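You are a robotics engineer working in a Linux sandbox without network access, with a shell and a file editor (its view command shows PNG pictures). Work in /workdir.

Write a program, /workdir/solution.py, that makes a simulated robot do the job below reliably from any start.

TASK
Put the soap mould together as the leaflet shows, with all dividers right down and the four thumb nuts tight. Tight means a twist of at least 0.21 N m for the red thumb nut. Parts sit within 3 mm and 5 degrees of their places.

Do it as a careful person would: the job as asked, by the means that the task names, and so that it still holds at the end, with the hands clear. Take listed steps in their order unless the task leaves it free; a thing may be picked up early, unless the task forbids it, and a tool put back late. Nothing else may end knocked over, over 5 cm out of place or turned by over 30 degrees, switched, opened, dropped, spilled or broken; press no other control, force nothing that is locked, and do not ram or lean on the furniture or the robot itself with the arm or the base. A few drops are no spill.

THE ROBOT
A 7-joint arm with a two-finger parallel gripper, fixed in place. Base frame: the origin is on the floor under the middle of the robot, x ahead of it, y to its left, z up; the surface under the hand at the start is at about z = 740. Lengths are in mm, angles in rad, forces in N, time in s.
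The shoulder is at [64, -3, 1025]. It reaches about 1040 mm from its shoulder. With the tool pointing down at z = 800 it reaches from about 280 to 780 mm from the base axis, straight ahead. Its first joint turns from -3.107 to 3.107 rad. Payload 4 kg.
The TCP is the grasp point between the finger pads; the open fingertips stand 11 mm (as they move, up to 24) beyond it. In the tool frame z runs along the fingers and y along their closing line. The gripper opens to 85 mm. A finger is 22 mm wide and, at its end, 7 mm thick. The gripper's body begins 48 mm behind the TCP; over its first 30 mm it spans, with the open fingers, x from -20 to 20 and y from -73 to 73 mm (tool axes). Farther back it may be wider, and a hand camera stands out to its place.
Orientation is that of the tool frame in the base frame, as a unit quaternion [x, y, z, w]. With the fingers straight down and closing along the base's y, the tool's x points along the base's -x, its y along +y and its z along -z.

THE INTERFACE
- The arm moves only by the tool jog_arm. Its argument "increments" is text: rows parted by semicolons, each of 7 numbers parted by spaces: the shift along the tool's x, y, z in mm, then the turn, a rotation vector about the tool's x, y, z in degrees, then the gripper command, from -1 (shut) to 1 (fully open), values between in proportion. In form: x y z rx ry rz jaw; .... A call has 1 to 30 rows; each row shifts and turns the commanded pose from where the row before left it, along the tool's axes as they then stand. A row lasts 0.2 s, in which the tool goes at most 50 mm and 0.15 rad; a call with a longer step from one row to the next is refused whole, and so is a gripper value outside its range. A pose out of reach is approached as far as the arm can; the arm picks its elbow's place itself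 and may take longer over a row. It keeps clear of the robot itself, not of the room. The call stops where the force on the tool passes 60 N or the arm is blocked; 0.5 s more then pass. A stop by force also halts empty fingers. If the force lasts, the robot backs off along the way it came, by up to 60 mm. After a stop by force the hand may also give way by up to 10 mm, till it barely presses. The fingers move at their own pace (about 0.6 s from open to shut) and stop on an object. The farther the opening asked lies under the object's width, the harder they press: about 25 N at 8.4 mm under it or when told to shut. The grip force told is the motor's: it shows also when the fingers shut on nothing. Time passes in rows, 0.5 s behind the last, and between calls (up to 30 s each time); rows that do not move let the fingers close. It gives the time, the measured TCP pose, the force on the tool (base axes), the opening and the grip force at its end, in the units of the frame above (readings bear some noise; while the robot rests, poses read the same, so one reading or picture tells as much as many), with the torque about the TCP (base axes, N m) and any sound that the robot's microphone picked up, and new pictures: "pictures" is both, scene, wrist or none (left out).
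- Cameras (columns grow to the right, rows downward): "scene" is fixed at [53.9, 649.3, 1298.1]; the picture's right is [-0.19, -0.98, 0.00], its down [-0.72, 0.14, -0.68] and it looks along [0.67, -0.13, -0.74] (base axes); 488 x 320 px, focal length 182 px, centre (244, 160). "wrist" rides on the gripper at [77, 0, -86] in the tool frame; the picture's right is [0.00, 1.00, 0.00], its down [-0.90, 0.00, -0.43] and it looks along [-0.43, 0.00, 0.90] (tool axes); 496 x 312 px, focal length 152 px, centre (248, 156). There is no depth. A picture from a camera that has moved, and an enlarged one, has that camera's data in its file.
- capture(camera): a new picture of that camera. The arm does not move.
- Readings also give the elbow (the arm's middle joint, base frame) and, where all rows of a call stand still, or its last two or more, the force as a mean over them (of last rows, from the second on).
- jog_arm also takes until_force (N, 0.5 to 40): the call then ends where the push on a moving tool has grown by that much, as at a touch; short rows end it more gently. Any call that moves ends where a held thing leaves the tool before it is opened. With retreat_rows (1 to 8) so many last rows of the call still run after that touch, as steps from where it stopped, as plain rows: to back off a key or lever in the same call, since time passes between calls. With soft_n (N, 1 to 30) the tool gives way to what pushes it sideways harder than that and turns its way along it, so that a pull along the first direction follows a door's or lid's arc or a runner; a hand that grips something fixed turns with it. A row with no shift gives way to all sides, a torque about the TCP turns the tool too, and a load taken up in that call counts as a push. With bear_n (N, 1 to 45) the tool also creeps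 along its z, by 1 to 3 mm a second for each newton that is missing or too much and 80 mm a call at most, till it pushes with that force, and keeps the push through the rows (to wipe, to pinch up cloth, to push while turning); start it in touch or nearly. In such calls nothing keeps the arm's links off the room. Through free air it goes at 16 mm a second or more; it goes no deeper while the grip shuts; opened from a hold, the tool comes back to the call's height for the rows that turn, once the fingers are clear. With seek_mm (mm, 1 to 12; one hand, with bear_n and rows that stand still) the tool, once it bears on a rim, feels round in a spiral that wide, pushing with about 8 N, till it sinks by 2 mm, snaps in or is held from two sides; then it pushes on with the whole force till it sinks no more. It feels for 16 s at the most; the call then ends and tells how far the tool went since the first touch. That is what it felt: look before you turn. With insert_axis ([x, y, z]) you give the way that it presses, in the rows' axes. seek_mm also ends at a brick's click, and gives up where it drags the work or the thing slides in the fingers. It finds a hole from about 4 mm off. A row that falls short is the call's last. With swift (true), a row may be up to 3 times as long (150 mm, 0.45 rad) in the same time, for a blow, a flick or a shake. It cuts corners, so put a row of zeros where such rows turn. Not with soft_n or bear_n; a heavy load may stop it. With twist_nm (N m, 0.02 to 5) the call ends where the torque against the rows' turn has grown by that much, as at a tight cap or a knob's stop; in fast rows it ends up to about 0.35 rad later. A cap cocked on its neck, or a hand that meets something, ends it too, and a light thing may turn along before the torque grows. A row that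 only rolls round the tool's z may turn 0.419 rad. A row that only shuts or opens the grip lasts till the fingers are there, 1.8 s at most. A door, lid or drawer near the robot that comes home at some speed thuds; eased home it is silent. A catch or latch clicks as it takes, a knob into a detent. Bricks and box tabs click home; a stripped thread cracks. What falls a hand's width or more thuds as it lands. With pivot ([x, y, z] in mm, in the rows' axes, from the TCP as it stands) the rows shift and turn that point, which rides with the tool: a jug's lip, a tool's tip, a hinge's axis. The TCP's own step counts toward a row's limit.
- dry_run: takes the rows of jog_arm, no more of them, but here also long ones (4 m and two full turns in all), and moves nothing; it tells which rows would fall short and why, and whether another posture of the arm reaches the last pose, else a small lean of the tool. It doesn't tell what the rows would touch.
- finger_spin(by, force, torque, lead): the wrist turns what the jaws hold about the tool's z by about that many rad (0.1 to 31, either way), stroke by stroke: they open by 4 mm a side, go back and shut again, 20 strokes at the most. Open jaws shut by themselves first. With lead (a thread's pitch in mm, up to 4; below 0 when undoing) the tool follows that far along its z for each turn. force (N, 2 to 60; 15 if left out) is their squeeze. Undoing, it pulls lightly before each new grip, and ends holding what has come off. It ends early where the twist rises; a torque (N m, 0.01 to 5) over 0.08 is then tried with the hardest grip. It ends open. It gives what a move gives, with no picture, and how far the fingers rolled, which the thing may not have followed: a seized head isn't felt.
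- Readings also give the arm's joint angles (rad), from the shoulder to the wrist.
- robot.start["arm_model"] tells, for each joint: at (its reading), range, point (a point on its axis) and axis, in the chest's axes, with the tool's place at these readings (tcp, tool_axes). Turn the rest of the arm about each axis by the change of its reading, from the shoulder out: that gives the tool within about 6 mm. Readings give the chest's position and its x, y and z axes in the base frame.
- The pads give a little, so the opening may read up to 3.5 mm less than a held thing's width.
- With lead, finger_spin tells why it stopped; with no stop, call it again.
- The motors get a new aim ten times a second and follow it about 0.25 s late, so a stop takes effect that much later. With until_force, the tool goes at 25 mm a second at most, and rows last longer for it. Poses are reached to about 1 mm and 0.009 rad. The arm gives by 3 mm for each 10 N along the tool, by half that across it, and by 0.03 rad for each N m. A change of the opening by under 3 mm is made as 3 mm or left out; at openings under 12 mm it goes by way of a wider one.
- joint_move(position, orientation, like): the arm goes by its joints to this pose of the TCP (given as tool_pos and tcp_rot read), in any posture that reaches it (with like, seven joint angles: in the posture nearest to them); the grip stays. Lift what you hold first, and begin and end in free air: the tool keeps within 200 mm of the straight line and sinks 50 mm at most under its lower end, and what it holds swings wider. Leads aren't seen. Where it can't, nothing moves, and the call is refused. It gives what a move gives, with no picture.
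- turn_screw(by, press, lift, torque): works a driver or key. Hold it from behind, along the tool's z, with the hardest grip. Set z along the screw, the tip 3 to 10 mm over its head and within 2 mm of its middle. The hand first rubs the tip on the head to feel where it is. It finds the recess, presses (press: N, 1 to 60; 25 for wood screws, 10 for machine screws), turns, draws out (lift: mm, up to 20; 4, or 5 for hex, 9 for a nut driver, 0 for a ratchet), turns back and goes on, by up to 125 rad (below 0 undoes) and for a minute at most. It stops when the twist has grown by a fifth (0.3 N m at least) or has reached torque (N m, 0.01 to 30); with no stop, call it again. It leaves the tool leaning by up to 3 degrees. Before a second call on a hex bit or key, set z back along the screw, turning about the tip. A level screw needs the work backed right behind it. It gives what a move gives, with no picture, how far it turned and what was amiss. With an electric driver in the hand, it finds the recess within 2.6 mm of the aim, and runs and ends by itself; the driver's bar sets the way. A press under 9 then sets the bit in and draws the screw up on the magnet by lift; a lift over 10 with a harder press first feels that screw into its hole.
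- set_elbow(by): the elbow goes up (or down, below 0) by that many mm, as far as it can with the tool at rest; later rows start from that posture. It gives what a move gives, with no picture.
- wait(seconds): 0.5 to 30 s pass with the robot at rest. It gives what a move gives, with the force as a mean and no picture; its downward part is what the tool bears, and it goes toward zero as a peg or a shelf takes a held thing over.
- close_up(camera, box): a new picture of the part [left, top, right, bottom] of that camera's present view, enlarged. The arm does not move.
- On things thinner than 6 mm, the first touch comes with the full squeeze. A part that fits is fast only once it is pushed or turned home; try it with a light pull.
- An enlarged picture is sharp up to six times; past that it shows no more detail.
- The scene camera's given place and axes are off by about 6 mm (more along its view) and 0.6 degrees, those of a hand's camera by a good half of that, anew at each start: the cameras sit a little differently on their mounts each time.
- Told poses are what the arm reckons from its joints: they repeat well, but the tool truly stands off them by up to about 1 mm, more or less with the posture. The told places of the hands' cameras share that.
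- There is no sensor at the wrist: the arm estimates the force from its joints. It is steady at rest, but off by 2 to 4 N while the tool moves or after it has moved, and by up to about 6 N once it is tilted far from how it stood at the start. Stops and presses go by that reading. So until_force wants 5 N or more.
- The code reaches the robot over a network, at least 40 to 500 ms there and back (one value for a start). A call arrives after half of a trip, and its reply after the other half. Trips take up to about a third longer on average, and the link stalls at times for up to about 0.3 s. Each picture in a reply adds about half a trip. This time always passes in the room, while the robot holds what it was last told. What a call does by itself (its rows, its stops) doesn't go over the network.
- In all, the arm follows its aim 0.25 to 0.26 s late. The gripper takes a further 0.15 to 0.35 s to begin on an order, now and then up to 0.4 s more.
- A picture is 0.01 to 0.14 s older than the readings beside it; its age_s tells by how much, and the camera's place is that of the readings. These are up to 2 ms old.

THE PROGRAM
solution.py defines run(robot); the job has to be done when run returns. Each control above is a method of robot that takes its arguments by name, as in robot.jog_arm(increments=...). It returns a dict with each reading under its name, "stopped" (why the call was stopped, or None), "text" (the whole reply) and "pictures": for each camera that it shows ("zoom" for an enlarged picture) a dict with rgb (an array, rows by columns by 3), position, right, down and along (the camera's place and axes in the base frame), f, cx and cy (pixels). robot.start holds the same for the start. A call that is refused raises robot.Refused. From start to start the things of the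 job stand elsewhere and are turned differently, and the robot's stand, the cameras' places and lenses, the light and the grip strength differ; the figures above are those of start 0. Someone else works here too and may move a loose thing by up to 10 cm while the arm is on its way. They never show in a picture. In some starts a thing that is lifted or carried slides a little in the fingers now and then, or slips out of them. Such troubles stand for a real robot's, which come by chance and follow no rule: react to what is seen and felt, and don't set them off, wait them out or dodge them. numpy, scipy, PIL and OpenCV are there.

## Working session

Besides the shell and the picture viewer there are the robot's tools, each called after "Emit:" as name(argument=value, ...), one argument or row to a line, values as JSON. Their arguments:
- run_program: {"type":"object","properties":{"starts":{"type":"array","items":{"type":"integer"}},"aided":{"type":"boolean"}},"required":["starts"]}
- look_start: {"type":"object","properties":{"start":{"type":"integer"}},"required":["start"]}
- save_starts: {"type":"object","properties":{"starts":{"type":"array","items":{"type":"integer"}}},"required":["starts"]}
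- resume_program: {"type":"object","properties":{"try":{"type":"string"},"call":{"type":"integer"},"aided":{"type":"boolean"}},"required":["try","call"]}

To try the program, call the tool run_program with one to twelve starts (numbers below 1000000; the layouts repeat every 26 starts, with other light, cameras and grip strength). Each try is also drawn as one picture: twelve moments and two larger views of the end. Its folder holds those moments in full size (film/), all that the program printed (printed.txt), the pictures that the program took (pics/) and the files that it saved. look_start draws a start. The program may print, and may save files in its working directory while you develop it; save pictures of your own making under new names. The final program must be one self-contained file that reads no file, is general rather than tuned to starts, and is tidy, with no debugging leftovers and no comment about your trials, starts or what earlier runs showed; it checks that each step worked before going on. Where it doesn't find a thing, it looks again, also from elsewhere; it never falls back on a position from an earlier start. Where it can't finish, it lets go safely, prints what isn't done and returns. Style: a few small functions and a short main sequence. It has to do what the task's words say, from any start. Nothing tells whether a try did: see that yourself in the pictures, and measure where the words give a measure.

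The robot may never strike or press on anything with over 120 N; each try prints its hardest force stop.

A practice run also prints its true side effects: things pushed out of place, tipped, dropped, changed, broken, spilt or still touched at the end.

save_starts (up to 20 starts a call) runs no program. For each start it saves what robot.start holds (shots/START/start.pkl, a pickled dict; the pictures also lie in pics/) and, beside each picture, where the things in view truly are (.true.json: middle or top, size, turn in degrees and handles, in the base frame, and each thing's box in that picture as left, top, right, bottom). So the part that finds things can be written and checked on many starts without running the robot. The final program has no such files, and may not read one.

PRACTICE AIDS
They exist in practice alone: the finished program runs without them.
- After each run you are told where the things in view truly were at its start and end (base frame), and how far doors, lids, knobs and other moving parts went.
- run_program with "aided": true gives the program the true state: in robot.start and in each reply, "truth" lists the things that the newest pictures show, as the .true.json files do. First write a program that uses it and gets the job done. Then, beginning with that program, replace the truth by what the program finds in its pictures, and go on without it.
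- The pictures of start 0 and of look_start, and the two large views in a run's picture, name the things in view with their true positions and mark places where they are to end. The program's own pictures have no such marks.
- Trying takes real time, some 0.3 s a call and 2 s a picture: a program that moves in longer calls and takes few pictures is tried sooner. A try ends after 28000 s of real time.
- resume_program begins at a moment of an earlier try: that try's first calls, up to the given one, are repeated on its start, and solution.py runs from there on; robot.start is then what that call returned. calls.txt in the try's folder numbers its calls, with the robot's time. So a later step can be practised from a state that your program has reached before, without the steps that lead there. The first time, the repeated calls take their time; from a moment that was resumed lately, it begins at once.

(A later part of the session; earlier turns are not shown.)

Emit:
run_program(
  starts=[14,15,17,18,19,20,21,22,23,24,25],
  aided=true,
)

```text
start 14: the program ran to its end; ended at 90 s after 56 calls; force stops 0; side effects: none; picture: runs/013_start14/film.png
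truly, at the start (base frame, mm): soap mould board middle [524.0, -115.0, 788.0], turned -93.0 degrees; long mould wall middle [680.0, 297.0, 765.0], turned 109.0 degrees; short mould wall middle [507.0, 194.0, 765.0], turned -106.0 degrees; long mould wall middle [581.0, 202.0, 765.0], turned -80.0 degrees; short mould wall middle [433.0, 130.0, 765.0], turned -70.0 degrees; white divider middle [589.0, -410.0, 772.0], turned -108.0 degrees; blue divider middle [516.0, -386.0, 772.0], turned -108.0 degrees; clamp bar middle [347.0, 200.0, 746.0], turned 104.0 degrees; white divider middle [625.0, -421.0, 772.0], turned -108.0 degrees; blue divider middle [552.0, -398.0, 772.0], turned -108.0 degrees; clamp bar middle [336.0, -344.0, 746.0], turned -113.0 degrees; red thumb nut middle [346.0, -15.0, 748.0], turned -113.0 degrees; red thumb nut middle [313.0, -77.0, 748.0], turned 81.0 degrees; red thumb nut middle [378.0, -110.0, 748.0], turned -15.0 degrees; red thumb nut middle [307.0, -141.0, 748.0], turned 7.0 degrees
truly, at the end (base frame, mm): soap mould board middle [524.0, -115.0, 788.0], turned -93.0 degrees; long mould wall middle [680.0, 297.0, 765.0], turned 109.0 degrees; short mould wall middle [507.0, 194.0, 765.0], turned -106.0 degrees; white divider middle [589.0, -410.0, 772.0], turned -108.0 degrees; blue divider middle [516.0, -386.0, 772.0], turned -108.0 degrees; white divider middle [625.0, -421.0, 772.0], turned -108.0 degrees; blue divider middle [552.0, -398.0, 772.0], turned -108.0 degrees; clamp bar middle [336.0, -344.0, 746.0], turned -113.0 degrees; red thumb nut middle [346.0, -15.0, 748.0], turned -113.0 degrees; red thumb nut middle [313.0, -77.0, 748.0], turned 81.0 degrees; red thumb nut middle [378.0, -110.0, 748.0], turned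 -15.0 degrees; red thumb nut middle [307.0, -141.0, 748.0], turned 7.0 degrees; divider holder middle [570.0, -404.0, 751.0], turned -108.0 degrees
[0.503, 0.161, -0.03, 1.541, 0.009, 1.436, 2.189] None
short [-2.3 -0.5  0.4 -0.   0.  -0. ] [0.396, 0.723, 1.045, 1.443, -0.628, 1.337, -1.815]

start 15: the program ran to its end; ended at 68 s after 55 calls; force stops 0; side effects: none; picture: runs/013_start15/film.png
truly, at the start (base frame, mm): soap mould board middle [513.0, 302.0, 788.0], turned -38.0 degrees; long mould wall middle [334.0, 571.0, 765.0], turned -50.0 degrees; short mould wall middle [310.0, 441.0, 765.0], turned -46.0 degrees; long mould wall middle [229.0, 594.0, 765.0], turned -43.0 degrees; short mould wall middle [252.0, 427.0, 765.0], turned -46.0 degrees; white divider middle [785.0, 120.0, 772.0], turned -66.0 degrees; blue divider middle [716.0, 89.0, 772.0], turned -66.0 degrees; clamp bar middle [221.0, 386.0, 746.0], turned -40.0 degrees; white divider middle [819.0, 136.0, 772.0], turned -66.0 degrees; blue divider middle [750.0, 105.0, 772.0], turned -66.0 degrees; clamp bar middle [599.0, 20.0, 746.0], turned 177.0 degrees; red thumb nut middle [255.0, 249.0, 748.0], turned 152.0 degrees; red thumb nut middle [339.0, 196.0, 748.0], turned 123.0 degrees; red thumb nut middle [480.0, 121.0, 748.0], turned 60.0 degrees; red thumb nut middle [416.0, 94.0, 748.0], turned -46.0 degrees; divider holder middle [768.0, 112.0, 751.0], turned -66.0 degrees
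truly, at the end (base frame, mm): soap mould board middle [513.0, 302.0, 788.0], turned -38.0 degrees; long mould wall middle [334.0, 571.0, 765.0], turned -50.0 degrees; short mould wall middle [310.0, 441.0, 765.0], turned -46.0 degrees; long mould wall middle [229.0, 594.0, 765.0], turned -43.0 degrees; short mould wall middle [252.0, 427.0, 765.0], turned -46.0 degrees; white divider middle [785.0, 120.0, 772.0], turned -66.0 degrees; blue divider middle [716.0, 89.0, 772.0], turned -66.0 degrees; clamp bar middle [221.0, 386.0, 746.0], turned -40.0 degrees; white divider middle [819.0, 136.0, 772.0], turned -66.0 degrees; blue divider middle [750.0, 105.0, 772.0], turned -66.0 degrees; clamp bar middle [599.0, 20.0, 746.0], turned 177.0 degrees; red thumb nut middle [255.0, 249.0, 748.0], turned 152.0 degrees; red thumb nut middle [339.0, 196.0, 748.0], turned 123.0 degrees; red thumb nut middle [480.0, 121.0, 748.0], turned 60.0 degrees; red thumb nut middle [416.0, 94.0, 748.0], turned -46.0 degrees; divider holder middle [768.0, 112.0, 751.0], turned -66.0 degrees
[0.159, 0.164, -0.068, 1.536, 0.01, 1.442, 2.197] None

start 17: the program ran to its end; ended at 64 s after 56 calls; force stops 0; side effects: none; picture: runs/013_start17/film.png
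truly, at the start (base frame, mm): soap mould board middle [440.0, 411.0, 788.0], turned -42.0 degrees; long mould wall middle [216.0, 778.0, 765.0], turned -13.0 degrees; short mould wall middle [171.0, 571.0, 765.0], turned -34.0 degrees; long mould wall middle [169.0, 642.0, 765.0], turned -46.0 degrees; short mould wall middle [170.0, 507.0, 765.0], turned -45.0 degrees; white divider middle [618.0, 194.0, 772.0], turned -76.0 degrees; blue divider middle [544.0, 176.0, 772.0], turned -76.0 degrees; clamp bar middle [48.0, 522.0, 746.0], turned -25.0 degrees; white divider middle [655.0, 204.0, 772.0], turned -76.0 degrees; blue divider middle [581.0, 185.0, 772.0], turned -76.0 degrees; clamp bar middle [484.0, 68.0, 746.0], turned -57.0 degrees; red thumb nut middle [179.0, 393.0, 748.0], turned 18.0 degrees; red thumb nut middle [227.0, 358.0, 748.0], turned 77.0 degrees; red thumb nut middle [300.0, 331.0, 748.0], turned 44.0 degrees; red thumb nut middle [379.0, 241.0, 748.0], turned 41.0 degrees; divider holder middle [600.0, 190.0, 751.0], turned -76.0 degrees
truly, at the end (base frame, mm): soap mould board middle [440.0, 411.0, 788.0], turned -42.0 degrees; long mould wall middle [216.0, 778.0, 765.0], turned -13.0 degrees; short mould wall middle [171.0, 571.0, 765.0], turned -34.0 degrees; long mould wall middle [169.0, 642.0, 765.0], turned -46.0 degrees; short mould wall middle [170.0, 507.0, 765.0], turned -45.0 degrees; white divider middle [618.0, 194.0, 772.0], turned -76.0 degrees; blue divider middle [544.0, 176.0, 772.0], turned -76.0 degrees; clamp bar middle [48.0, 522.0, 746.0], turned -25.0 degrees; white divider middle [655.0, 204.0, 772.0], turned -76.0 degrees; blue divider middle [581.0, 185.0, 772.0], turned -76.0 degrees; clamp bar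 middle [484.0, 68.0, 746.0], turned -57.0 degrees; red thumb nut middle [179.0, 393.0, 748.0], turned 18.0 degrees; red thumb nut middle [227.0, 358.0, 748.0], turned 77.0 degrees; red thumb nut middle [300.0, 331.0, 748.0], turned 44.0 degrees; red thumb nut middle [379.0, 241.0, 748.0], turned 41.0 degrees; divider holder middle [600.0, 190.0, 751.0], turned -76.0 degrees
[0.312, 0.164, -0.04, 1.536, 0.005, 1.442, 2.196] None
short [-0.7  0.2  2.   0.  -0.   0. ] [0.201, 0.567, 0.232, 1.002, -0.152, 1.326, 0.089]

start 18: the program ran to its end; ended at 68 s after 61 calls; force stops 0; side effects: none; picture: runs/013_start18/film.png
truly, at the start (base frame, mm): soap mould board middle [457.0, 409.0, 788.0], turned 135.0 degrees; long mould wall middle [236.0, 616.0, 765.0], turned 142.0 degrees; short mould wall middle [209.0, 536.0, 765.0], turned -44.0 degrees; long mould wall middle [294.0, 765.0, 765.0], turned -61.0 degrees; short mould wall middle [203.0, 482.0, 765.0], turned -55.0 degrees; white divider middle [669.0, 226.0, 772.0], turned -51.0 degrees; blue divider middle [609.0, 178.0, 772.0], turned -51.0 degrees; clamp bar middle [137.0, 397.0, 746.0], turned 119.0 degrees; white divider middle [699.0, 249.0, 772.0], turned -51.0 degrees; blue divider middle [639.0, 202.0, 772.0], turned -51.0 degrees; clamp bar middle [628.0, 13.0, 746.0], turned 56.0 degrees; red thumb nut middle [282.0, 321.0, 748.0], turned 119.0 degrees; red thumb nut middle [379.0, 243.0, 748.0], turned 151.0 degrees; red thumb nut middle [312.0, 248.0, 748.0], turned -119.0 degrees; red thumb nut middle [450.0, 203.0, 748.0], turned 44.0 degrees
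truly, at the end (base frame, mm): soap mould board middle [457.0, 409.0, 788.0], turned 135.0 degrees; long mould wall middle [236.0, 616.0, 765.0], turned 142.0 degrees; short mould wall middle [209.0, 536.0, 765.0], turned -44.0 degrees; long mould wall middle [294.0, 765.0, 765.0], turned -61.0 degrees; short mould wall middle [203.0, 482.0, 765.0], turned -55.0 degrees; white divider middle [669.0, 226.0, 772.0], turned -51.0 degrees; blue divider middle [609.0, 178.0, 772.0], turned -51.0 degrees; clamp bar middle [137.0, 397.0, 746.0], turned 119.0 degrees; white divider middle [699.0, 249.0, 772.0], turned -51.0 degrees; blue divider middle [639.0, 202.0, 772.0], turned -51.0 degrees; clamp bar middle [628.0, 13.0, 746.0], turned 56.0 degrees; red thumb nut middle [282.0, 321.0, 748.0], turned 119.0 degrees; red thumb nut middle [379.0, 243.0, 748.0], turned 151.0 degrees; red thumb nut middle [312.0, 248.0, 748.0], turned -119.0 degrees; red thumb nut middle [450.0, 203.0, 748.0], turned 44.0 degrees; divider holder middle [654.0, 214.0, 751.0], turned -51.0 degrees
[1.588, 0.326, 0.038, 1.222, -0.012, 1.592, 1.604] None

start 19: the program ran to its end; ended at 84 s after 54 calls; force stops 0; side effects: none; picture: runs/013_start19/film.png
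truly, at the start (base frame, mm): soap mould board middle [551.0, 241.0, 788.0], turned 134.0 degrees; long mould wall middle [457.0, 659.0, 765.0], turned 89.0 degrees; short mould wall middle [350.0, 397.0, 765.0], turned -33.0 degrees; long mould wall middle [364.0, 536.0, 765.0], turned -32.0 degrees; short mould wall middle [334.0, 347.0, 765.0], turned -45.0 degrees; white divider middle [810.0, 100.0, 772.0], turned -44.0 degrees; blue divider middle [758.0, 45.0, 772.0], turned -44.0 degrees; clamp bar middle [212.0, 328.0, 746.0], turned -66.0 degrees; white divider middle [836.0, 128.0, 772.0], turned -44.0 degrees; blue divider middle [784.0, 73.0, 772.0], turned -44.0 degrees; clamp bar middle [670.0, -78.0, 746.0], turned 117.0 degrees; red thumb nut middle [300.0, 225.0, 748.0], turned 177.0 degrees; red thumb nut middle [364.0, 166.0, 748.0], turned 48.0 degrees; red thumb nut middle [478.0, 100.0, 748.0], turned 157.0 degrees; red thumb nut middle [555.0, 11.0, 748.0], turned -37.0 degrees
truly, at the end (base frame, mm): soap mould board middle [551.0, 241.0, 788.0], turned 134.0 degrees; long mould wall middle [457.0, 659.0, 765.0], turned 89.0 degrees; short mould wall middle [350.0, 397.0, 765.0], turned -33.0 degrees; long mould wall middle [364.0, 536.0, 765.0], turned -32.0 degrees; short mould wall middle [334.0, 347.0, 765.0], turned -45.0 degrees; white divider middle [810.0, 100.0, 772.0], turned -44.0 degrees; blue divider middle [758.0, 45.0, 772.0], turned -44.0 degrees; clamp bar middle [212.0, 328.0, 746.0], turned -66.0 degrees; white divider middle [836.0, 128.0, 772.0], turned -44.0 degrees; blue divider middle [784.0, 73.0, 772.0], turned -44.0 degrees; clamp bar middle [670.0, -78.0, 746.0], turned 117.0 degrees; red thumb nut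 middle [300.0, 225.0, 748.0], turned 177.0 degrees; red thumb nut middle [364.0, 166.0, 748.0], turned 48.0 degrees; red thumb nut middle [555.0, 11.0, 748.0], turned -37.0 degrees; divider holder middle [797.0, 86.0, 751.0], turned -44.0 degrees
[-0.145, 0.164, 0.024, 1.536, -0.005, 1.443, -2.189] None

start 20: the program ran to its end; ended at 56 s after 54 calls; force stops 0; side effects: none; picture: runs/013_start20/film.png
truly, at the start (base frame, mm): soap mould board middle [530.0, -210.0, 788.0], turned -93.0 degrees; long mould wall middle [661.0, 126.0, 765.0], turned -102.0 degrees; short mould wall middle [464.0, 98.0, 765.0], turned -86.0 degrees; long mould wall middle [536.0, 194.0, 765.0], turned -88.0 degrees; short mould wall middle [430.0, 80.0, 765.0], turned -90.0 degrees; white divider middle [592.0, -468.0, 772.0], turned -97.0 degrees; blue divider middle [516.0, -459.0, 772.0], turned -97.0 degrees; clamp bar middle [383.0, 68.0, 746.0], turned 94.0 degrees; white divider middle [629.0, -473.0, 772.0], turned -97.0 degrees; blue divider middle [554.0, -463.0, 772.0], turned -97.0 degrees; clamp bar middle [448.0, -495.0, 746.0], turned -87.0 degrees; red thumb nut middle [383.0, -155.0, 748.0], turned 117.0 degrees; red thumb nut middle [303.0, -167.0, 748.0], turned 151.0 degrees; red thumb nut middle [390.0, -229.0, 748.0], turned -75.0 degrees; red thumb nut middle [358.0, -337.0, 748.0], turned -25.0 degrees
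truly, at the end (base frame, mm): soap mould board middle [530.0, -210.0, 788.0], turned -93.0 degrees; long mould wall middle [661.0, 126.0, 765.0], turned -102.0 degrees; short mould wall middle [464.0, 98.0, 765.0], turned -86.0 degrees; long mould wall middle [536.0, 194.0, 765.0], turned -88.0 degrees; short mould wall middle [430.0, 80.0, 765.0], turned -90.0 degrees; white divider middle [592.0, -468.0, 772.0], turned -97.0 degrees; blue divider middle [516.0, -459.0, 772.0], turned -97.0 degrees; clamp bar middle [383.0, 68.0, 746.0], turned 94.0 degrees; white divider middle [629.0, -473.0, 772.0], turned -97.0 degrees; blue divider middle [554.0, -463.0, 772.0], turned -97.0 degrees; clamp bar middle [448.0, -495.0, 746.0], turned -87.0 degrees; red thumb nut middle [383.0, -155.0, 748.0], turned 117.0 degrees; red thumb nut middle [303.0, -167.0, 748.0], turned 151.0 degrees; red thumb nut middle [390.0, -229.0, 748.0], turned -75.0 degrees; red thumb nut middle [358.0, -337.0, 748.0], turned -25.0 degrees; divider holder middle [573.0, -466.0, 751.0], turned -97.0 degrees
[-0.185, 0.162, 0.031, 1.538, -0.003, 1.44, -2.194] None

start 21: the program ran to its end; ended at 67 s after 54 calls; force stops 0; side effects: none; picture: runs/013_start21/film.png
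truly, at the start (base frame, mm): soap mould board middle [524.0, 433.0, 788.0], turned -41.0 degrees; long mould wall middle [240.0, 398.0, 765.0], turned -37.0 degrees; short mould wall middle [290.0, 598.0, 765.0], turned -49.0 degrees; long mould wall middle [291.0, 700.0, 765.0], turned -57.0 degrees; short mould wall middle [279.0, 537.0, 765.0], turned -53.0 degrees; white divider middle [748.0, 282.0, 772.0], turned -29.0 degrees; blue divider middle [711.0, 215.0, 772.0], turned -29.0 degrees; clamp bar middle [244.0, 484.0, 746.0], turned -45.0 degrees; white divider middle [767.0, 315.0, 772.0], turned -29.0 degrees; blue divider middle [729.0, 249.0, 772.0], turned -29.0 degrees; clamp bar middle [694.0, 101.0, 746.0], turned -47.0 degrees; red thumb nut middle [350.0, 385.0, 748.0], turned -95.0 degrees; red thumb nut middle [372.0, 296.0, 748.0], turned -1.0 degrees; red thumb nut middle [498.0, 236.0, 748.0], turned -32.0 degrees; red thumb nut middle [435.0, 212.0, 748.0], turned -11.0 degrees
truly, at the end (base frame, mm): soap mould board middle [524.0, 433.0, 788.0], turned -41.0 degrees; long mould wall middle [240.0, 398.0, 765.0], turned -37.0 degrees; short mould wall middle [290.0, 598.0, 765.0], turned -49.0 degrees; long mould wall middle [291.0, 700.0, 765.0], turned -57.0 degrees; short mould wall middle [279.0, 537.0, 765.0], turned -53.0 degrees; white divider middle [748.0, 282.0, 772.0], turned -29.0 degrees; blue divider middle [711.0, 215.0, 772.0], turned -29.0 degrees; clamp bar middle [244.0, 484.0, 746.0], turned -45.0 degrees; white divider middle [767.0, 315.0, 772.0], turned -29.0 degrees; blue divider middle [729.0, 249.0, 772.0], turned -29.0 degrees; clamp bar middle [694.0, 101.0, 746.0], turned -47.0 degrees; red thumb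 nut middle [350.0, 385.0, 748.0], turned -95.0 degrees; red thumb nut middle [372.0, 296.0, 748.0], turned -1.0 degrees; red thumb nut middle [498.0, 236.0, 748.0], turned -32.0 degrees; red thumb nut middle [435.0, 212.0, 748.0], turned -11.0 degrees; divider holder middle [739.0, 265.0, 751.0], turned -29.0 degrees
[1.318, 0.159, 0.0, 1.541, 0.0, 1.438, 1.833] None

start 22: the program ran to its end; ended at 62 s after 58 calls; force stops 0; side effects: none; picture: runs/013_start22/film.png
truly, at the start (base frame, mm): soap mould board middle [404.0, 362.0, 788.0], turned -49.0 degrees; long mould wall middle [292.0, 712.0, 765.0], turned -47.0 degrees; short mould wall middle [211.0, 534.0, 765.0], turned -38.0 degrees; long mould wall middle [222.0, 645.0, 765.0], turned 140.0 degrees; short mould wall middle [175.0, 517.0, 765.0], turned -44.0 degrees; white divider middle [712.0, 178.0, 772.0], turned -72.0 degrees; blue divider middle [640.0, 154.0, 772.0], turned -72.0 degrees; clamp bar middle [88.0, 521.0, 746.0], turned -48.0 degrees; white divider middle [748.0, 190.0, 772.0], turned -72.0 degrees; blue divider middle [676.0, 166.0, 772.0], turned -72.0 degrees; clamp bar middle [598.0, 50.0, 746.0], turned 147.0 degrees; red thumb nut middle [169.0, 376.0, 748.0], turned -129.0 degrees; red thumb nut middle [240.0, 264.0, 748.0], turned -129.0 degrees; red thumb nut middle [223.0, 324.0, 748.0], turned -179.0 degrees; red thumb nut middle [311.0, 179.0, 748.0], turned 51.0 degrees; divider holder middle [694.0, 172.0, 751.0], turned -72.0 degrees
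truly, at the end (base frame, mm): soap mould board middle [404.0, 362.0, 788.0], turned -49.0 degrees; long mould wall middle [292.0, 712.0, 765.0], turned -47.0 degrees; short mould wall middle [211.0, 534.0, 765.0], turned -38.0 degrees; long mould wall middle [222.0, 645.0, 765.0], turned 140.0 degrees; short mould wall middle [175.0, 517.0, 765.0], turned -44.0 degrees; white divider middle [712.0, 178.0, 772.0], turned -72.0 degrees; blue divider middle [640.0, 154.0, 772.0], turned -72.0 degrees; clamp bar middle [88.0, 521.0, 746.0], turned -48.0 degrees; white divider middle [748.0, 190.0, 772.0], turned -72.0 degrees; blue divider middle [676.0, 166.0, 772.0], turned -72.0 degrees; clamp bar middle [598.0, 50.0, 746.0], turned 147.0 degrees; red thumb nut middle [169.0, 376.0, 748.0], turned -129.0 degrees; red thumb nut middle [240.0, 264.0, 748.0], turned -129.0 degrees; red thumb nut middle [223.0, 324.0, 748.0], turned -179.0 degrees; red thumb nut middle [311.0, 179.0, 748.0], turned 51.0 degrees; divider holder middle [694.0, 172.0, 751.0], turned -72.0 degrees
[0.087, 0.162, -0.03, 1.538, 0.007, 1.442, 2.199] None

start 23: the program ran to its end; ended at 53 s after 54 calls; force stops 0; side effects: none; picture: runs/013_start23/film.png
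truly, at the start (base frame, mm): soap mould board middle [557.0, -104.0, 788.0], turned -89.0 degrees; long mould wall middle [748.0, 193.0, 765.0], turned -171.0 degrees; short mould wall middle [546.0, 184.0, 765.0], turned -99.0 degrees; long mould wall middle [613.0, 337.0, 765.0], turned 0.0 degrees; short mould wall middle [429.0, 153.0, 765.0], turned -90.0 degrees; white divider middle [560.0, -412.0, 772.0], turned -90.0 degrees; blue divider middle [484.0, -412.0, 772.0], turned -90.0 degrees; clamp bar middle [343.0, 179.0, 746.0], turned 61.0 degrees; white divider middle [598.0, -412.0, 772.0], turned -90.0 degrees; blue divider middle [522.0, -412.0, 772.0], turned -90.0 degrees; clamp bar middle [352.0, -343.0, 746.0], turned 57.0 degrees; red thumb nut middle [319.0, 30.0, 748.0], turned 117.0 degrees; red thumb nut middle [422.0, -91.0, 748.0], turned 92.0 degrees; red thumb nut middle [357.0, -209.0, 748.0], turned -13.0 degrees; red thumb nut middle [286.0, -160.0, 748.0], turned 68.0 degrees; divider holder middle [541.0, -412.0, 751.0], turned -90.0 degrees
truly, at the end (base frame, mm): soap mould board middle [557.0, -104.0, 788.0], turned -89.0 degrees; long mould wall middle [748.0, 193.0, 765.0], turned -171.0 degrees; short mould wall middle [546.0, 184.0, 765.0], turned -99.0 degrees; long mould wall middle [613.0, 337.0, 765.0], turned 0.0 degrees; short mould wall middle [429.0, 153.0, 765.0], turned -90.0 degrees; white divider middle [560.0, -412.0, 772.0], turned -90.0 degrees; blue divider middle [484.0, -412.0, 772.0], turned -90.0 degrees; clamp bar middle [343.0, 179.0, 746.0], turned 61.0 degrees; white divider middle [598.0, -412.0, 772.0], turned -90.0 degrees; blue divider middle [522.0, -412.0, 772.0], turned -90.0 degrees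; clamp bar middle [352.0, -343.0, 746.0], turned 57.0 degrees; red thumb nut middle [319.0, 30.0, 748.0], turned 117.0 degrees; red thumb nut middle [422.0, -91.0, 748.0], turned 92.0 degrees; red thumb nut middle [357.0, -209.0, 748.0], turned -13.0 degrees; red thumb nut middle [286.0, -160.0, 748.0], turned 68.0 degrees; divider holder middle [541.0, -412.0, 751.0], turned -90.0 degrees
[-0.511, 0.164, 0.047, 1.536, -0.009, 1.445, -2.187] None

start 24: the program ran to its end; ended at 57 s after 55 calls; force stops 0; side effects: none; picture: runs/013_start24/film.png
truly, at the start (base frame, mm): soap mould board middle [527.0, 297.0, 788.0], turned -38.0 degrees; long mould wall middle [355.0, 560.0, 765.0], turned -45.0 degrees; short mould wall middle [317.0, 451.0, 765.0], turned -46.0 degrees; long mould wall middle [312.0, 534.0, 765.0], turned 131.0 degrees; short mould wall middle [261.0, 415.0, 765.0], turned -72.0 degrees; white divider middle [780.0, 143.0, 772.0], turned -31.0 degrees; blue divider middle [740.0, 78.0, 772.0], turned -31.0 degrees; clamp bar middle [190.0, 360.0, 746.0], turned -46.0 degrees; white divider middle [800.0, 176.0, 772.0], turned -31.0 degrees; blue divider middle [760.0, 111.0, 772.0], turned -31.0 degrees; clamp bar middle [709.0, -5.0, 746.0], turned -40.0 degrees; red thumb nut middle [275.0, 254.0, 748.0], turned 121.0 degrees; red thumb nut middle [423.0, 187.0, 748.0], turned -178.0 degrees; red thumb nut middle [379.0, 109.0, 748.0], turned 133.0 degrees; red thumb nut middle [456.0, 79.0, 748.0], turned 78.0 degrees
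truly, at the end (base frame, mm): soap mould board middle [527.0, 297.0, 788.0], turned -38.0 degrees; long mould wall middle [355.0, 560.0, 765.0], turned -45.0 degrees; short mould wall middle [317.0, 451.0, 765.0], turned -46.0 degrees; long mould wall middle [312.0, 534.0, 765.0], turned 131.0 degrees; short mould wall middle [261.0, 415.0, 765.0], turned -72.0 degrees; white divider middle [780.0, 143.0, 772.0], turned -31.0 degrees; blue divider middle [740.0, 78.0, 772.0], turned -31.0 degrees; clamp bar middle [190.0, 360.0, 746.0], turned -46.0 degrees; white divider middle [800.0, 176.0, 772.0], turned -31.0 degrees; blue divider middle [760.0, 111.0, 772.0], turned -31.0 degrees; clamp bar middle [709.0, -5.0, 746.0], turned -40.0 degrees; red thumb nut middle [275.0, 254.0, 748.0], turned 121.0 degrees; red thumb nut middle [423.0, 187.0, 748.0], turned -178.0 degrees; red thumb nut middle [379.0, 109.0, 748.0], turned 133.0 degrees; red thumb nut middle [456.0, 79.0, 748.0], turned 78.0 degrees; divider holder middle [770.0, 127.0, 751.0], turned -31.0 degrees
[0.665, 0.166, -0.038, 1.534, 0.007, 1.443, 2.196] None

start 25: the program ran to its end; ended at 61 s after 54 calls; force stops 0; side effects: none; picture: runs/013_start25/film.png
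truly, at the start (base frame, mm): soap mould board middle [538.0, -122.0, 788.0], turned -85.0 degrees; long mould wall middle [740.0, 174.0, 765.0], turned -99.0 degrees; short mould wall middle [491.0, 194.0, 765.0], turned -85.0 degrees; long mould wall middle [609.0, 178.0, 765.0], turned -62.0 degrees; short mould wall middle [342.0, 84.0, 765.0], turned -82.0 degrees; white divider middle [561.0, -408.0, 772.0], turned -82.0 degrees; blue divider middle [486.0, -419.0, 772.0], turned -82.0 degrees; clamp bar middle [382.0, 280.0, 746.0], turned 96.0 degrees; white divider middle [599.0, -403.0, 772.0], turned -82.0 degrees; blue divider middle [524.0, -414.0, 772.0], turned -82.0 degrees; clamp bar middle [355.0, -393.0, 746.0], turned -47.0 degrees; red thumb nut middle [281.0, -9.0, 748.0], turned -167.0 degrees; red thumb nut middle [370.0, -60.0, 748.0], turned -25.0 degrees; red thumb nut middle [374.0, -167.0, 748.0], turned 179.0 degrees; red thumb nut middle [369.0, -216.0, 748.0], turned 52.0 degrees
truly, at the end (base frame, mm): soap mould board middle [538.0, -122.0, 788.0], turned -85.0 degrees; long mould wall middle [740.0, 174.0, 765.0], turned -99.0 degrees; short mould wall middle [491.0, 194.0, 765.0], turned -85.0 degrees; long mould wall middle [609.0, 178.0, 765.0], turned -62.0 degrees; white divider middle [561.0, -408.0, 772.0], turned -82.0 degrees; blue divider middle [486.0, -419.0, 772.0], turned -82.0 degrees; white divider middle [599.0, -403.0, 772.0], turned -82.0 degrees; blue divider middle [524.0, -414.0, 772.0], turned -82.0 degrees; clamp bar middle [355.0, -393.0, 746.0], turned -47.0 degrees; red thumb nut middle [370.0, -60.0, 748.0], turned -25.0 degrees; red thumb nut middle [374.0, -167.0, 748.0], turned 179.0 degrees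; red thumb nut middle [369.0, -216.0, 748.0], turned 52.0 degrees; divider holder middle [542.0, -411.0, 751.0], turned -82.0 degrees
[-1.082, 0.161, 0.07, 1.538, -0.012, 1.443, -1.97] None
```

```bash
cd /workdir && ls -la . src dev runs | head -100 && cat src/10_geom.py src/30_arm.py src/40_camera.py
```

```text
.:
total 16584
drwxr-xr-x  8 agent agent    4096 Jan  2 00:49 .
drwxr-xr-x 22 root  root     4096 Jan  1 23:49 ..
drwxr-xr-x  2 agent agent    4096 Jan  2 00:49 dev
-rw-r--r--  1 agent agent  215666 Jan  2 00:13 lay.png
-rw-r--r--  1 agent agent    1651 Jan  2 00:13 layouts.py
drwxr-xr-x  2 agent agent    4096 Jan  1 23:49 pics
drwxr-xr-x 36 agent agent    4096 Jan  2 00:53 runs
-rw-r--r--  1 agent agent 6601590 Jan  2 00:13 scene_all.png
drwxr-xr-x 28 agent agent    4096 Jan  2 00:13 shots
-rw-r--r--  1 agent agent   12522 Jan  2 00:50 solution.py
drwxr-xr-x  2 agent agent    4096 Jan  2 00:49 src
drwxr-xr-x  3 agent agent    4096 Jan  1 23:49 start0
-rw-r--r--  1 agent agent 2148162 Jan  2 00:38 v1.png
-rw-r--r--  1 agent agent 1599079 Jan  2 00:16 v2.png
-rw-r--r--  1 agent agent 6353122 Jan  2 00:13 wrist_all.png

dev:
total 32
drwxr-xr-x 2 agent agent 4096 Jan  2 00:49 .
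drwxr-xr-x 8 agent agent 4096 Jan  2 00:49 ..
-rw-r--r-- 1 agent agent 2218 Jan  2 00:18 base0.py
-rw-r--r-- 1 agent agent 1566 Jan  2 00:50 collect.py
-rw-r--r-- 1 agent agent 2786 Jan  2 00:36 fit0.py
-rw-r--r-- 1 agent agent 1737 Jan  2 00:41 reach0.py
-rw-r--r-- 1 agent agent  844 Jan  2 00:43 reach1.py
-rw-r--r-- 1 agent agent 1417 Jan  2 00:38 rectify0.py

runs:
total 144
drwxr-xr-x 36 agent agent 4096 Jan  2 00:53 .
drwxr-xr-x  8 agent agent 4096 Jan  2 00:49 ..
drwxr-xr-x  3 agent agent 4096 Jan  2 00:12 002_start1
drwxr-xr-x  4 agent agent 4096 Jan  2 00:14 004_start6
drwxr-xr-x  4 agent agent 4096 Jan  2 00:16 005_start6
drwxr-xr-x  4 agent agent 4096 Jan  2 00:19 006_start6
drwxr-xr-x  4 agent agent 4096 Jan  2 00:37 007_start6
drwxr-xr-x  4 agent agent 4096 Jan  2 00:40 008_start6
drwxr-xr-x  4 agent agent 4096 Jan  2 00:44 009_start6
drwxr-xr-x  4 agent agent 4096 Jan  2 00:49 010_start6
drwxr-xr-x  4 agent agent 4096 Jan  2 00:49 010_start7
drwxr-xr-x  4 agent agent 4096 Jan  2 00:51 011_start16
drwxr-xr-x  4 agent agent 4096 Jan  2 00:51 011_start7
drwxr-xr-x  4 agent agent 4096 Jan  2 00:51 011_start9
drwxr-xr-x  4 agent agent 4096 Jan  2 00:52 012_start0
drwxr-xr-x  4 agent agent 4096 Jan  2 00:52 012_start1
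drwxr-xr-x  4 agent agent 4096 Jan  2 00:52 012_start10
drwxr-xr-x  4 agent agent 4096 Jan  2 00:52 012_start11
drwxr-xr-x  4 agent agent 4096 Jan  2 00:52 012_start12
drwxr-xr-x  4 agent agent 4096 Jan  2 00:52 012_start13
drwxr-xr-x  4 agent agent 4096 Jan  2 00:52 012_start2
drwxr-xr-x  4 agent agent 4096 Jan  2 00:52 012_start3
drwxr-xr-x  4 agent agent 4096 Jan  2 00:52 012_start4
drwxr-xr-x  4 agent agent 4096 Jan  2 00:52 012_start5
drwxr-xr-x  4 agent agent 4096 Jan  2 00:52 012_start8
drwxr-xr-x  4 agent agent 4096 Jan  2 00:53 013_start14
drwxr-xr-x  4 agent agent 4096 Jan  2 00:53 013_start15
drwxr-xr-x  4 agent agent 4096 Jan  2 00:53 013_start17
drwxr-xr-x  4 agent agent 4096 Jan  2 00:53 013_start18
drwxr-xr-x  4 agent agent 4096 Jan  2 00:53 013_start19
drwxr-xr-x  4 agent agent 4096 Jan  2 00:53 013_start20
drwxr-xr-x  4 agent agent 4096 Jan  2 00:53 013_start21
drwxr-xr-x  4 agent agent 4096 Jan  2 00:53 013_start22
drwxr-xr-x  4 agent agent 4096 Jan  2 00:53 013_start23
drwxr-xr-x  4 agent agent 4096 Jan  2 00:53 013_start24
drwxr-xr-x  4 agent agent 4096 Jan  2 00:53 013_start25

src:
total 24
drwxr-xr-x 2 agent agent 4096 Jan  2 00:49 .
drwxr-xr-x 8 agent agent 4096 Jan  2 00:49 ..
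-rw-r--r-- 1 agent agent 1508 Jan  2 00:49 10_geom.py
-rw-r--r-- 1 agent agent 6687 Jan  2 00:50 30_arm.py
-rw-r--r-- 1 agent agent 2761 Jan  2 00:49 40_camera.py
"""Assembles the soap mould: long walls, short walls, white and blue dividers, clamp bars, thumb nuts.

Poses are 4 x 4 matrices in the base frame (mm). A part's frame lies in the middle of its top face,
x along its length and z up; a wall's grooves are on its +y side.
"""
import itertools

import cv2
import numpy as np
from scipy.ndimage import gaussian_filter1d
from scipy.spatial.transform import Rotation

DEG = np.pi / 180


class Trouble(Exception):
    """A step did not work out."""


# ---------------------------------------------------------------- poses

def shift(x=0.0, y=0.0, z=0.0):
    pose = np.eye(4)
    pose[:3, 3] = x, y, z
    return pose


def turn(x=0.0, y=0.0, z=0.0):
    pose = np.eye(4)
    pose[:3, :3] = Rotation.from_rotvec([x, y, z]).as_matrix()
    return pose


def twist(six):
    return shift(*six[:3]) @ turn(*six[3:])


def gap(a, b):
    """Shift and rotation vector that lead from pose a to pose b, in a's axes."""
    step = inv(a) @ b
    return np.r_[step[:3, 3], Rotation.from_matrix(step[:3, :3]).as_rotvec()]


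def blend(a, b, share):
    return a @ twist(gap(a, b) * share)


def apply(pose, points):
    return np.asarray(points, float) @ pose[:3, :3].T + pose[:3, 3]


def heading(pose):
    return np.arctan2(pose[1, 0], pose[0, 0])


def wrap(angle):
    return (angle + np.pi) % (2 * np.pi) - np.pi


def raised(pose, height):
    return shift(z=height) @ pose


inv, norm = np.linalg.inv, np.linalg.norm
DOWN = turn(x=np.pi)
HALF_TURN = turn(z=np.pi)


# ---------------------------------------------------------------- the arm

class Arm:
    """Moves the tool to absolute poses and keeps track of the pose that the robot is aiming at."""

    def __init__(self, robot):
        self.robot = robot
        self.read(robot.start)
        self.aim, self.samples, self.jaw = self.pose, 1, 85.0
        model = robot.start["arm_model"]
        joints = np.array(model["point"]) + robot.start["chest position"]
        self.shoulder = np.r_[joints[0, :2], joints[1, 2]]
        self.hand_length = norm(joints[5] - robot.start["chest position"] - model["tcp"])
        upper, fore = norm(joints[3] - joints[1]), norm(joints[5] - joints[3])
        folded = np.sqrt(upper ** 2 + fore ** 2 + 2 * upper * fore * np.cos(model["range"][3][1]))
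        self.span = folded + 8, upper + fore - 3

    def read(self, reply):
        self.reply = reply
        self.pose = shift(*reply["tool_pos"]) @ turn(*Rotation.from_quat(reply["tcp_rot"]).as_rotvec())
        self.width = reply["grip_width"]
        self.force = np.array(reply["force"])

    def resync(self):
        self.aim, self.samples = self.pose, 1

    def excess(self, pose):
        """How far the wrist would lie beyond (+) or inside (-) its reach at this tool pose."""
        distance = norm(apply(pose, [0, 0, -self.hand_length]) - self.shoulder)
        return distance - np.clip(distance, *self.span)

    def bearing(self, point):
        return np.arctan2(point[1] - self.shoulder[1], point[0] - self.shoulder[0])

    def in_reach(self, pose, pivot=None):
        """The pose, leant about the pivot as little as brings it into reach."""
        pivot = pose[:3, 3] if pivot is None else pivot
        about = shift(*pivot) @ turn(z=self.bearing(pivot))
        side = np.sign(self.excess(pose))
        for _ in range(200):
            if self.excess(pose) * side <= 0:
                break
            pose = about @ turn(y=-side * 0.25 * DEG) @ inv(about) @ pose
        return pose

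    def follow(self, poses, step=40.0, free=True, **options):
        """Goes through the poses in straight lines. Returns whether a force ended the move."""
        path = [self.aim]
        for pose in poses:
            start, six = path[-1], gap(path[-1], pose)
            count = int(max(norm(six[:3]) / step, norm(six[3:]) / 0.13)) + 1
            path += [blend(start, pose, (i + 1) / count) for i in range(count)]
        path += [path[-1]] * 2
        for first in range(0, len(path) - 1, 30):
            leg = path[first:first + 31]
            rows = [np.r_[gap(a, b) / [1, 1, 1, DEG, DEG, DEG], self.jaw / 42.5 - 1] for a, b in zip(leg, leg[1:])]
            text = ";".join(" ".join(f"{value:.4f}" for value in row) for row in rows)
            self.read(self.robot.jog_arm(increments=text, **options))
            if self.reply["stopped"]:
                self.stopped_on(leg)
                return True
            self.aim = leg[-1]
        if "bear_n" in options or "soft_n" in options:
            self.resync()
        elif free:
            self.samples = min(self.samples + 1, 8)
            missed = norm(gap(self.aim, self.pose)[:3]) > 2.5
            self.aim = blend(self.aim, self.pose, 1 if missed else 1 / self.samples)
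        return False

    def stopped_on(self, leg):
        """After a touch the robot aims at the place on its path that it has got to."""
        if "as much as was asked" not in self.reply["stopped"]:
            return self.resync()
        fine = [blend(a, b, share) for a, b in zip(leg, leg[1:]) for share in np.linspace(0, 1, 21)]
        self.aim = min(fine, key=lambda pose: norm(gap(pose, self.pose) * [1, 1, 1, 50, 50, 50]))

    def go(self, *poses, **options):
        """A move through free air."""
        if self.follow(poses, **options):
            raise Trouble("the arm was stopped: " + self.reply["stopped"])

    def feel(self, *poses, force=7.0, step=3.0):
        """A slow move that ends at a touch. Returns whether it touched."""
        return self.follow(poses, step, free=False, until_force=force)

    def grip(self, opening):
        self.jaw = float(np.clip(opening, 0, 85))
        self.read(self.robot.jog_arm(increments=f"0 0 0 0 0 0 {self.jaw / 42.5 - 1:.4f}"))

    def straighten(self):
        """Takes the plain elbow-up posture, with the empty hand high above the table."""
        bearing, facing = self.bearing(self.pose[:3, 3]), np.clip(self.reply["joint angles"][6], -2.2, 2.2)
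        for radius, height in ((380, 1090), (330, 1150), (450, 1120)):
            home = self.cartesian([radius, bearing, height, facing, 0, 0, 0])
            try:
                self.read(self.robot.joint_move(position=home[:3, 3].tolist(),
                                                orientation=Rotation.from_matrix(home[:3, :3]).as_quat().tolist(),
                                                like=[float(bearing), 0.2, 0, 1.5, 0, 1.4, float(facing)]))
                break
            except self.robot.Refused:
                self.read(self.robot.set_elbow(by=150))
        self.resync()

    def polar(self, pose):
        """Radius, bearing, height, heading against the bearing, and lean of a tool pose."""
        bearing = self.bearing(pose[:3, 3])
        axis = np.cross([0, 0, -1], pose[:3, 2])
        lean = axis * np.arctan2(norm(axis), -pose[2, 2]) / max(norm(axis), 1e-9)
        facing = wrap(heading(turn(*-lean) @ pose) - bearing)
        radius = norm(pose[:2, 3] - self.shoulder[:2])
        return np.r_[radius, bearing, pose[2, 3], facing, apply(turn(z=-bearing), lean)]

    def cartesian(self, polar):
        radius, bearing, height, facing = polar[:4]
        place = shift(*self.shoulder[:2]) @ turn(z=bearing) @ shift(radius, 0, height)
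        return place @ turn(*polar[4:]) @ turn(z=facing) @ DOWN

    def route(self, goal, height, radius=np.inf):
        """Poses that rise to the height, swing round the shoulder within the radius and come down at the goal."""
        start, end = self.polar(self.aim), self.polar(goal)
        roll = self.reply["joint angles"][6]
        start[3] = roll + wrap(start[3] - roll)
        corners = [start, start.copy(), start.copy(), end.copy(), end.copy(), end]
        for corner in corners[1:5]:
            corner[2] = max(corner[2], height)
        for corner in corners[2:4]:
            corner[0] = min(corner[0], radius)
        poses = []
        for a, b in zip(corners, corners[1:]):
            count = int(np.ceil(norm((b - a) * [1, max(a[0], b[0]), 1, 280, 280, 280, 280]) / 35))
            poses += [self.in_reach(self.cartesian(a + (b - a) * (i + 1) / count)) for i in range(count)]
        return poses or [goal]


# ---------------------------------------------------------------- pictures

def camera_pose(picture):
    pose = shift(*picture["position"])
    axes = np.column_stack([picture["right"], picture["down"], picture["along"]])
    pose[:3, :3] = Rotation.from_matrix(axes).as_matrix()
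    return pose


class View:
    """One picture, with the poses of the camera and of the hand that it was taken with."""

    def __init__(self, picture, tool=None, mount=None, opening=0.0):
        self.image = np.asarray(picture["rgb"])
        self.focal, self.centre = picture["f"], np.array([picture["cx"], picture["cy"]])
        self.tool, self.opening = tool, opening
        self.pose = camera_pose(picture) if tool is None else tool @ mount

    def project(self, points):
        local = apply(inv(self.pose), points)
        depth = np.maximum(local[..., 2], 1e-3)
        return self.centre + self.focal * local[..., :2] / depth[..., None], depth

    def contains(self, pixels, margin=2):
        return ((pixels > margin) & (pixels < np.array(self.image.shape[1::-1]) - margin)).all(-1)

    def colours(self, pixels):
        where = (pixels - 0.5).astype(np.float32)
        return cv2.remap(self.image.astype(np.float32), where, None, cv2.INTER_LINEAR, borderMode=cv2.BORDER_REPLICATE)


class Camera:
    """The wrist camera. Its mount starts as told and is corrected by calibration."""

    def __init__(self, arm):
        self.arm, self.picture = arm, arm.robot.start["pictures"]["wrist"]
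        self.told_mount = self.mount = inv(arm.pose) @ camera_pose(self.picture)

    def tile(self, box):
        picture = self.arm.robot.close_up(camera="wrist", box=[int(edge) for edge in box])["pictures"]["zoom"]
        return View(picture, camera_pose(picture) @ inv(self.told_mount), self.mount, self.arm.width)

    def shoot(self, points, zoom):
        """Enlarged pictures that together cover those of the points that are in the camera's field."""
        whole = View(self.picture, self.arm.pose, self.mount)
        pixels = whole.project(points)[0]
        pixels = pixels[whole.contains(pixels)]
        if not len(pixels):
            return []
        full = np.array(whole.image.shape[1::-1])
        size = np.round(full / zoom)
        low, high = np.maximum(pixels.min(0) - 6, 0), np.minimum(pixels.max(0) + 6, full)
        counts = np.ceil((high - low) / size).astype(int)
        first = np.clip((low + high - counts * size) / 2, 0, np.maximum(full - counts * size, 0))
        corners = [np.minimum(np.round(first + size * cell), full - size) for cell in np.ndindex(*counts)]
        return [self.tile(np.r_[corner, corner + size]) for corner in corners
                if ((pixels > corner) & (pixels < corner + size)).all(1).sum() >= 3]
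```

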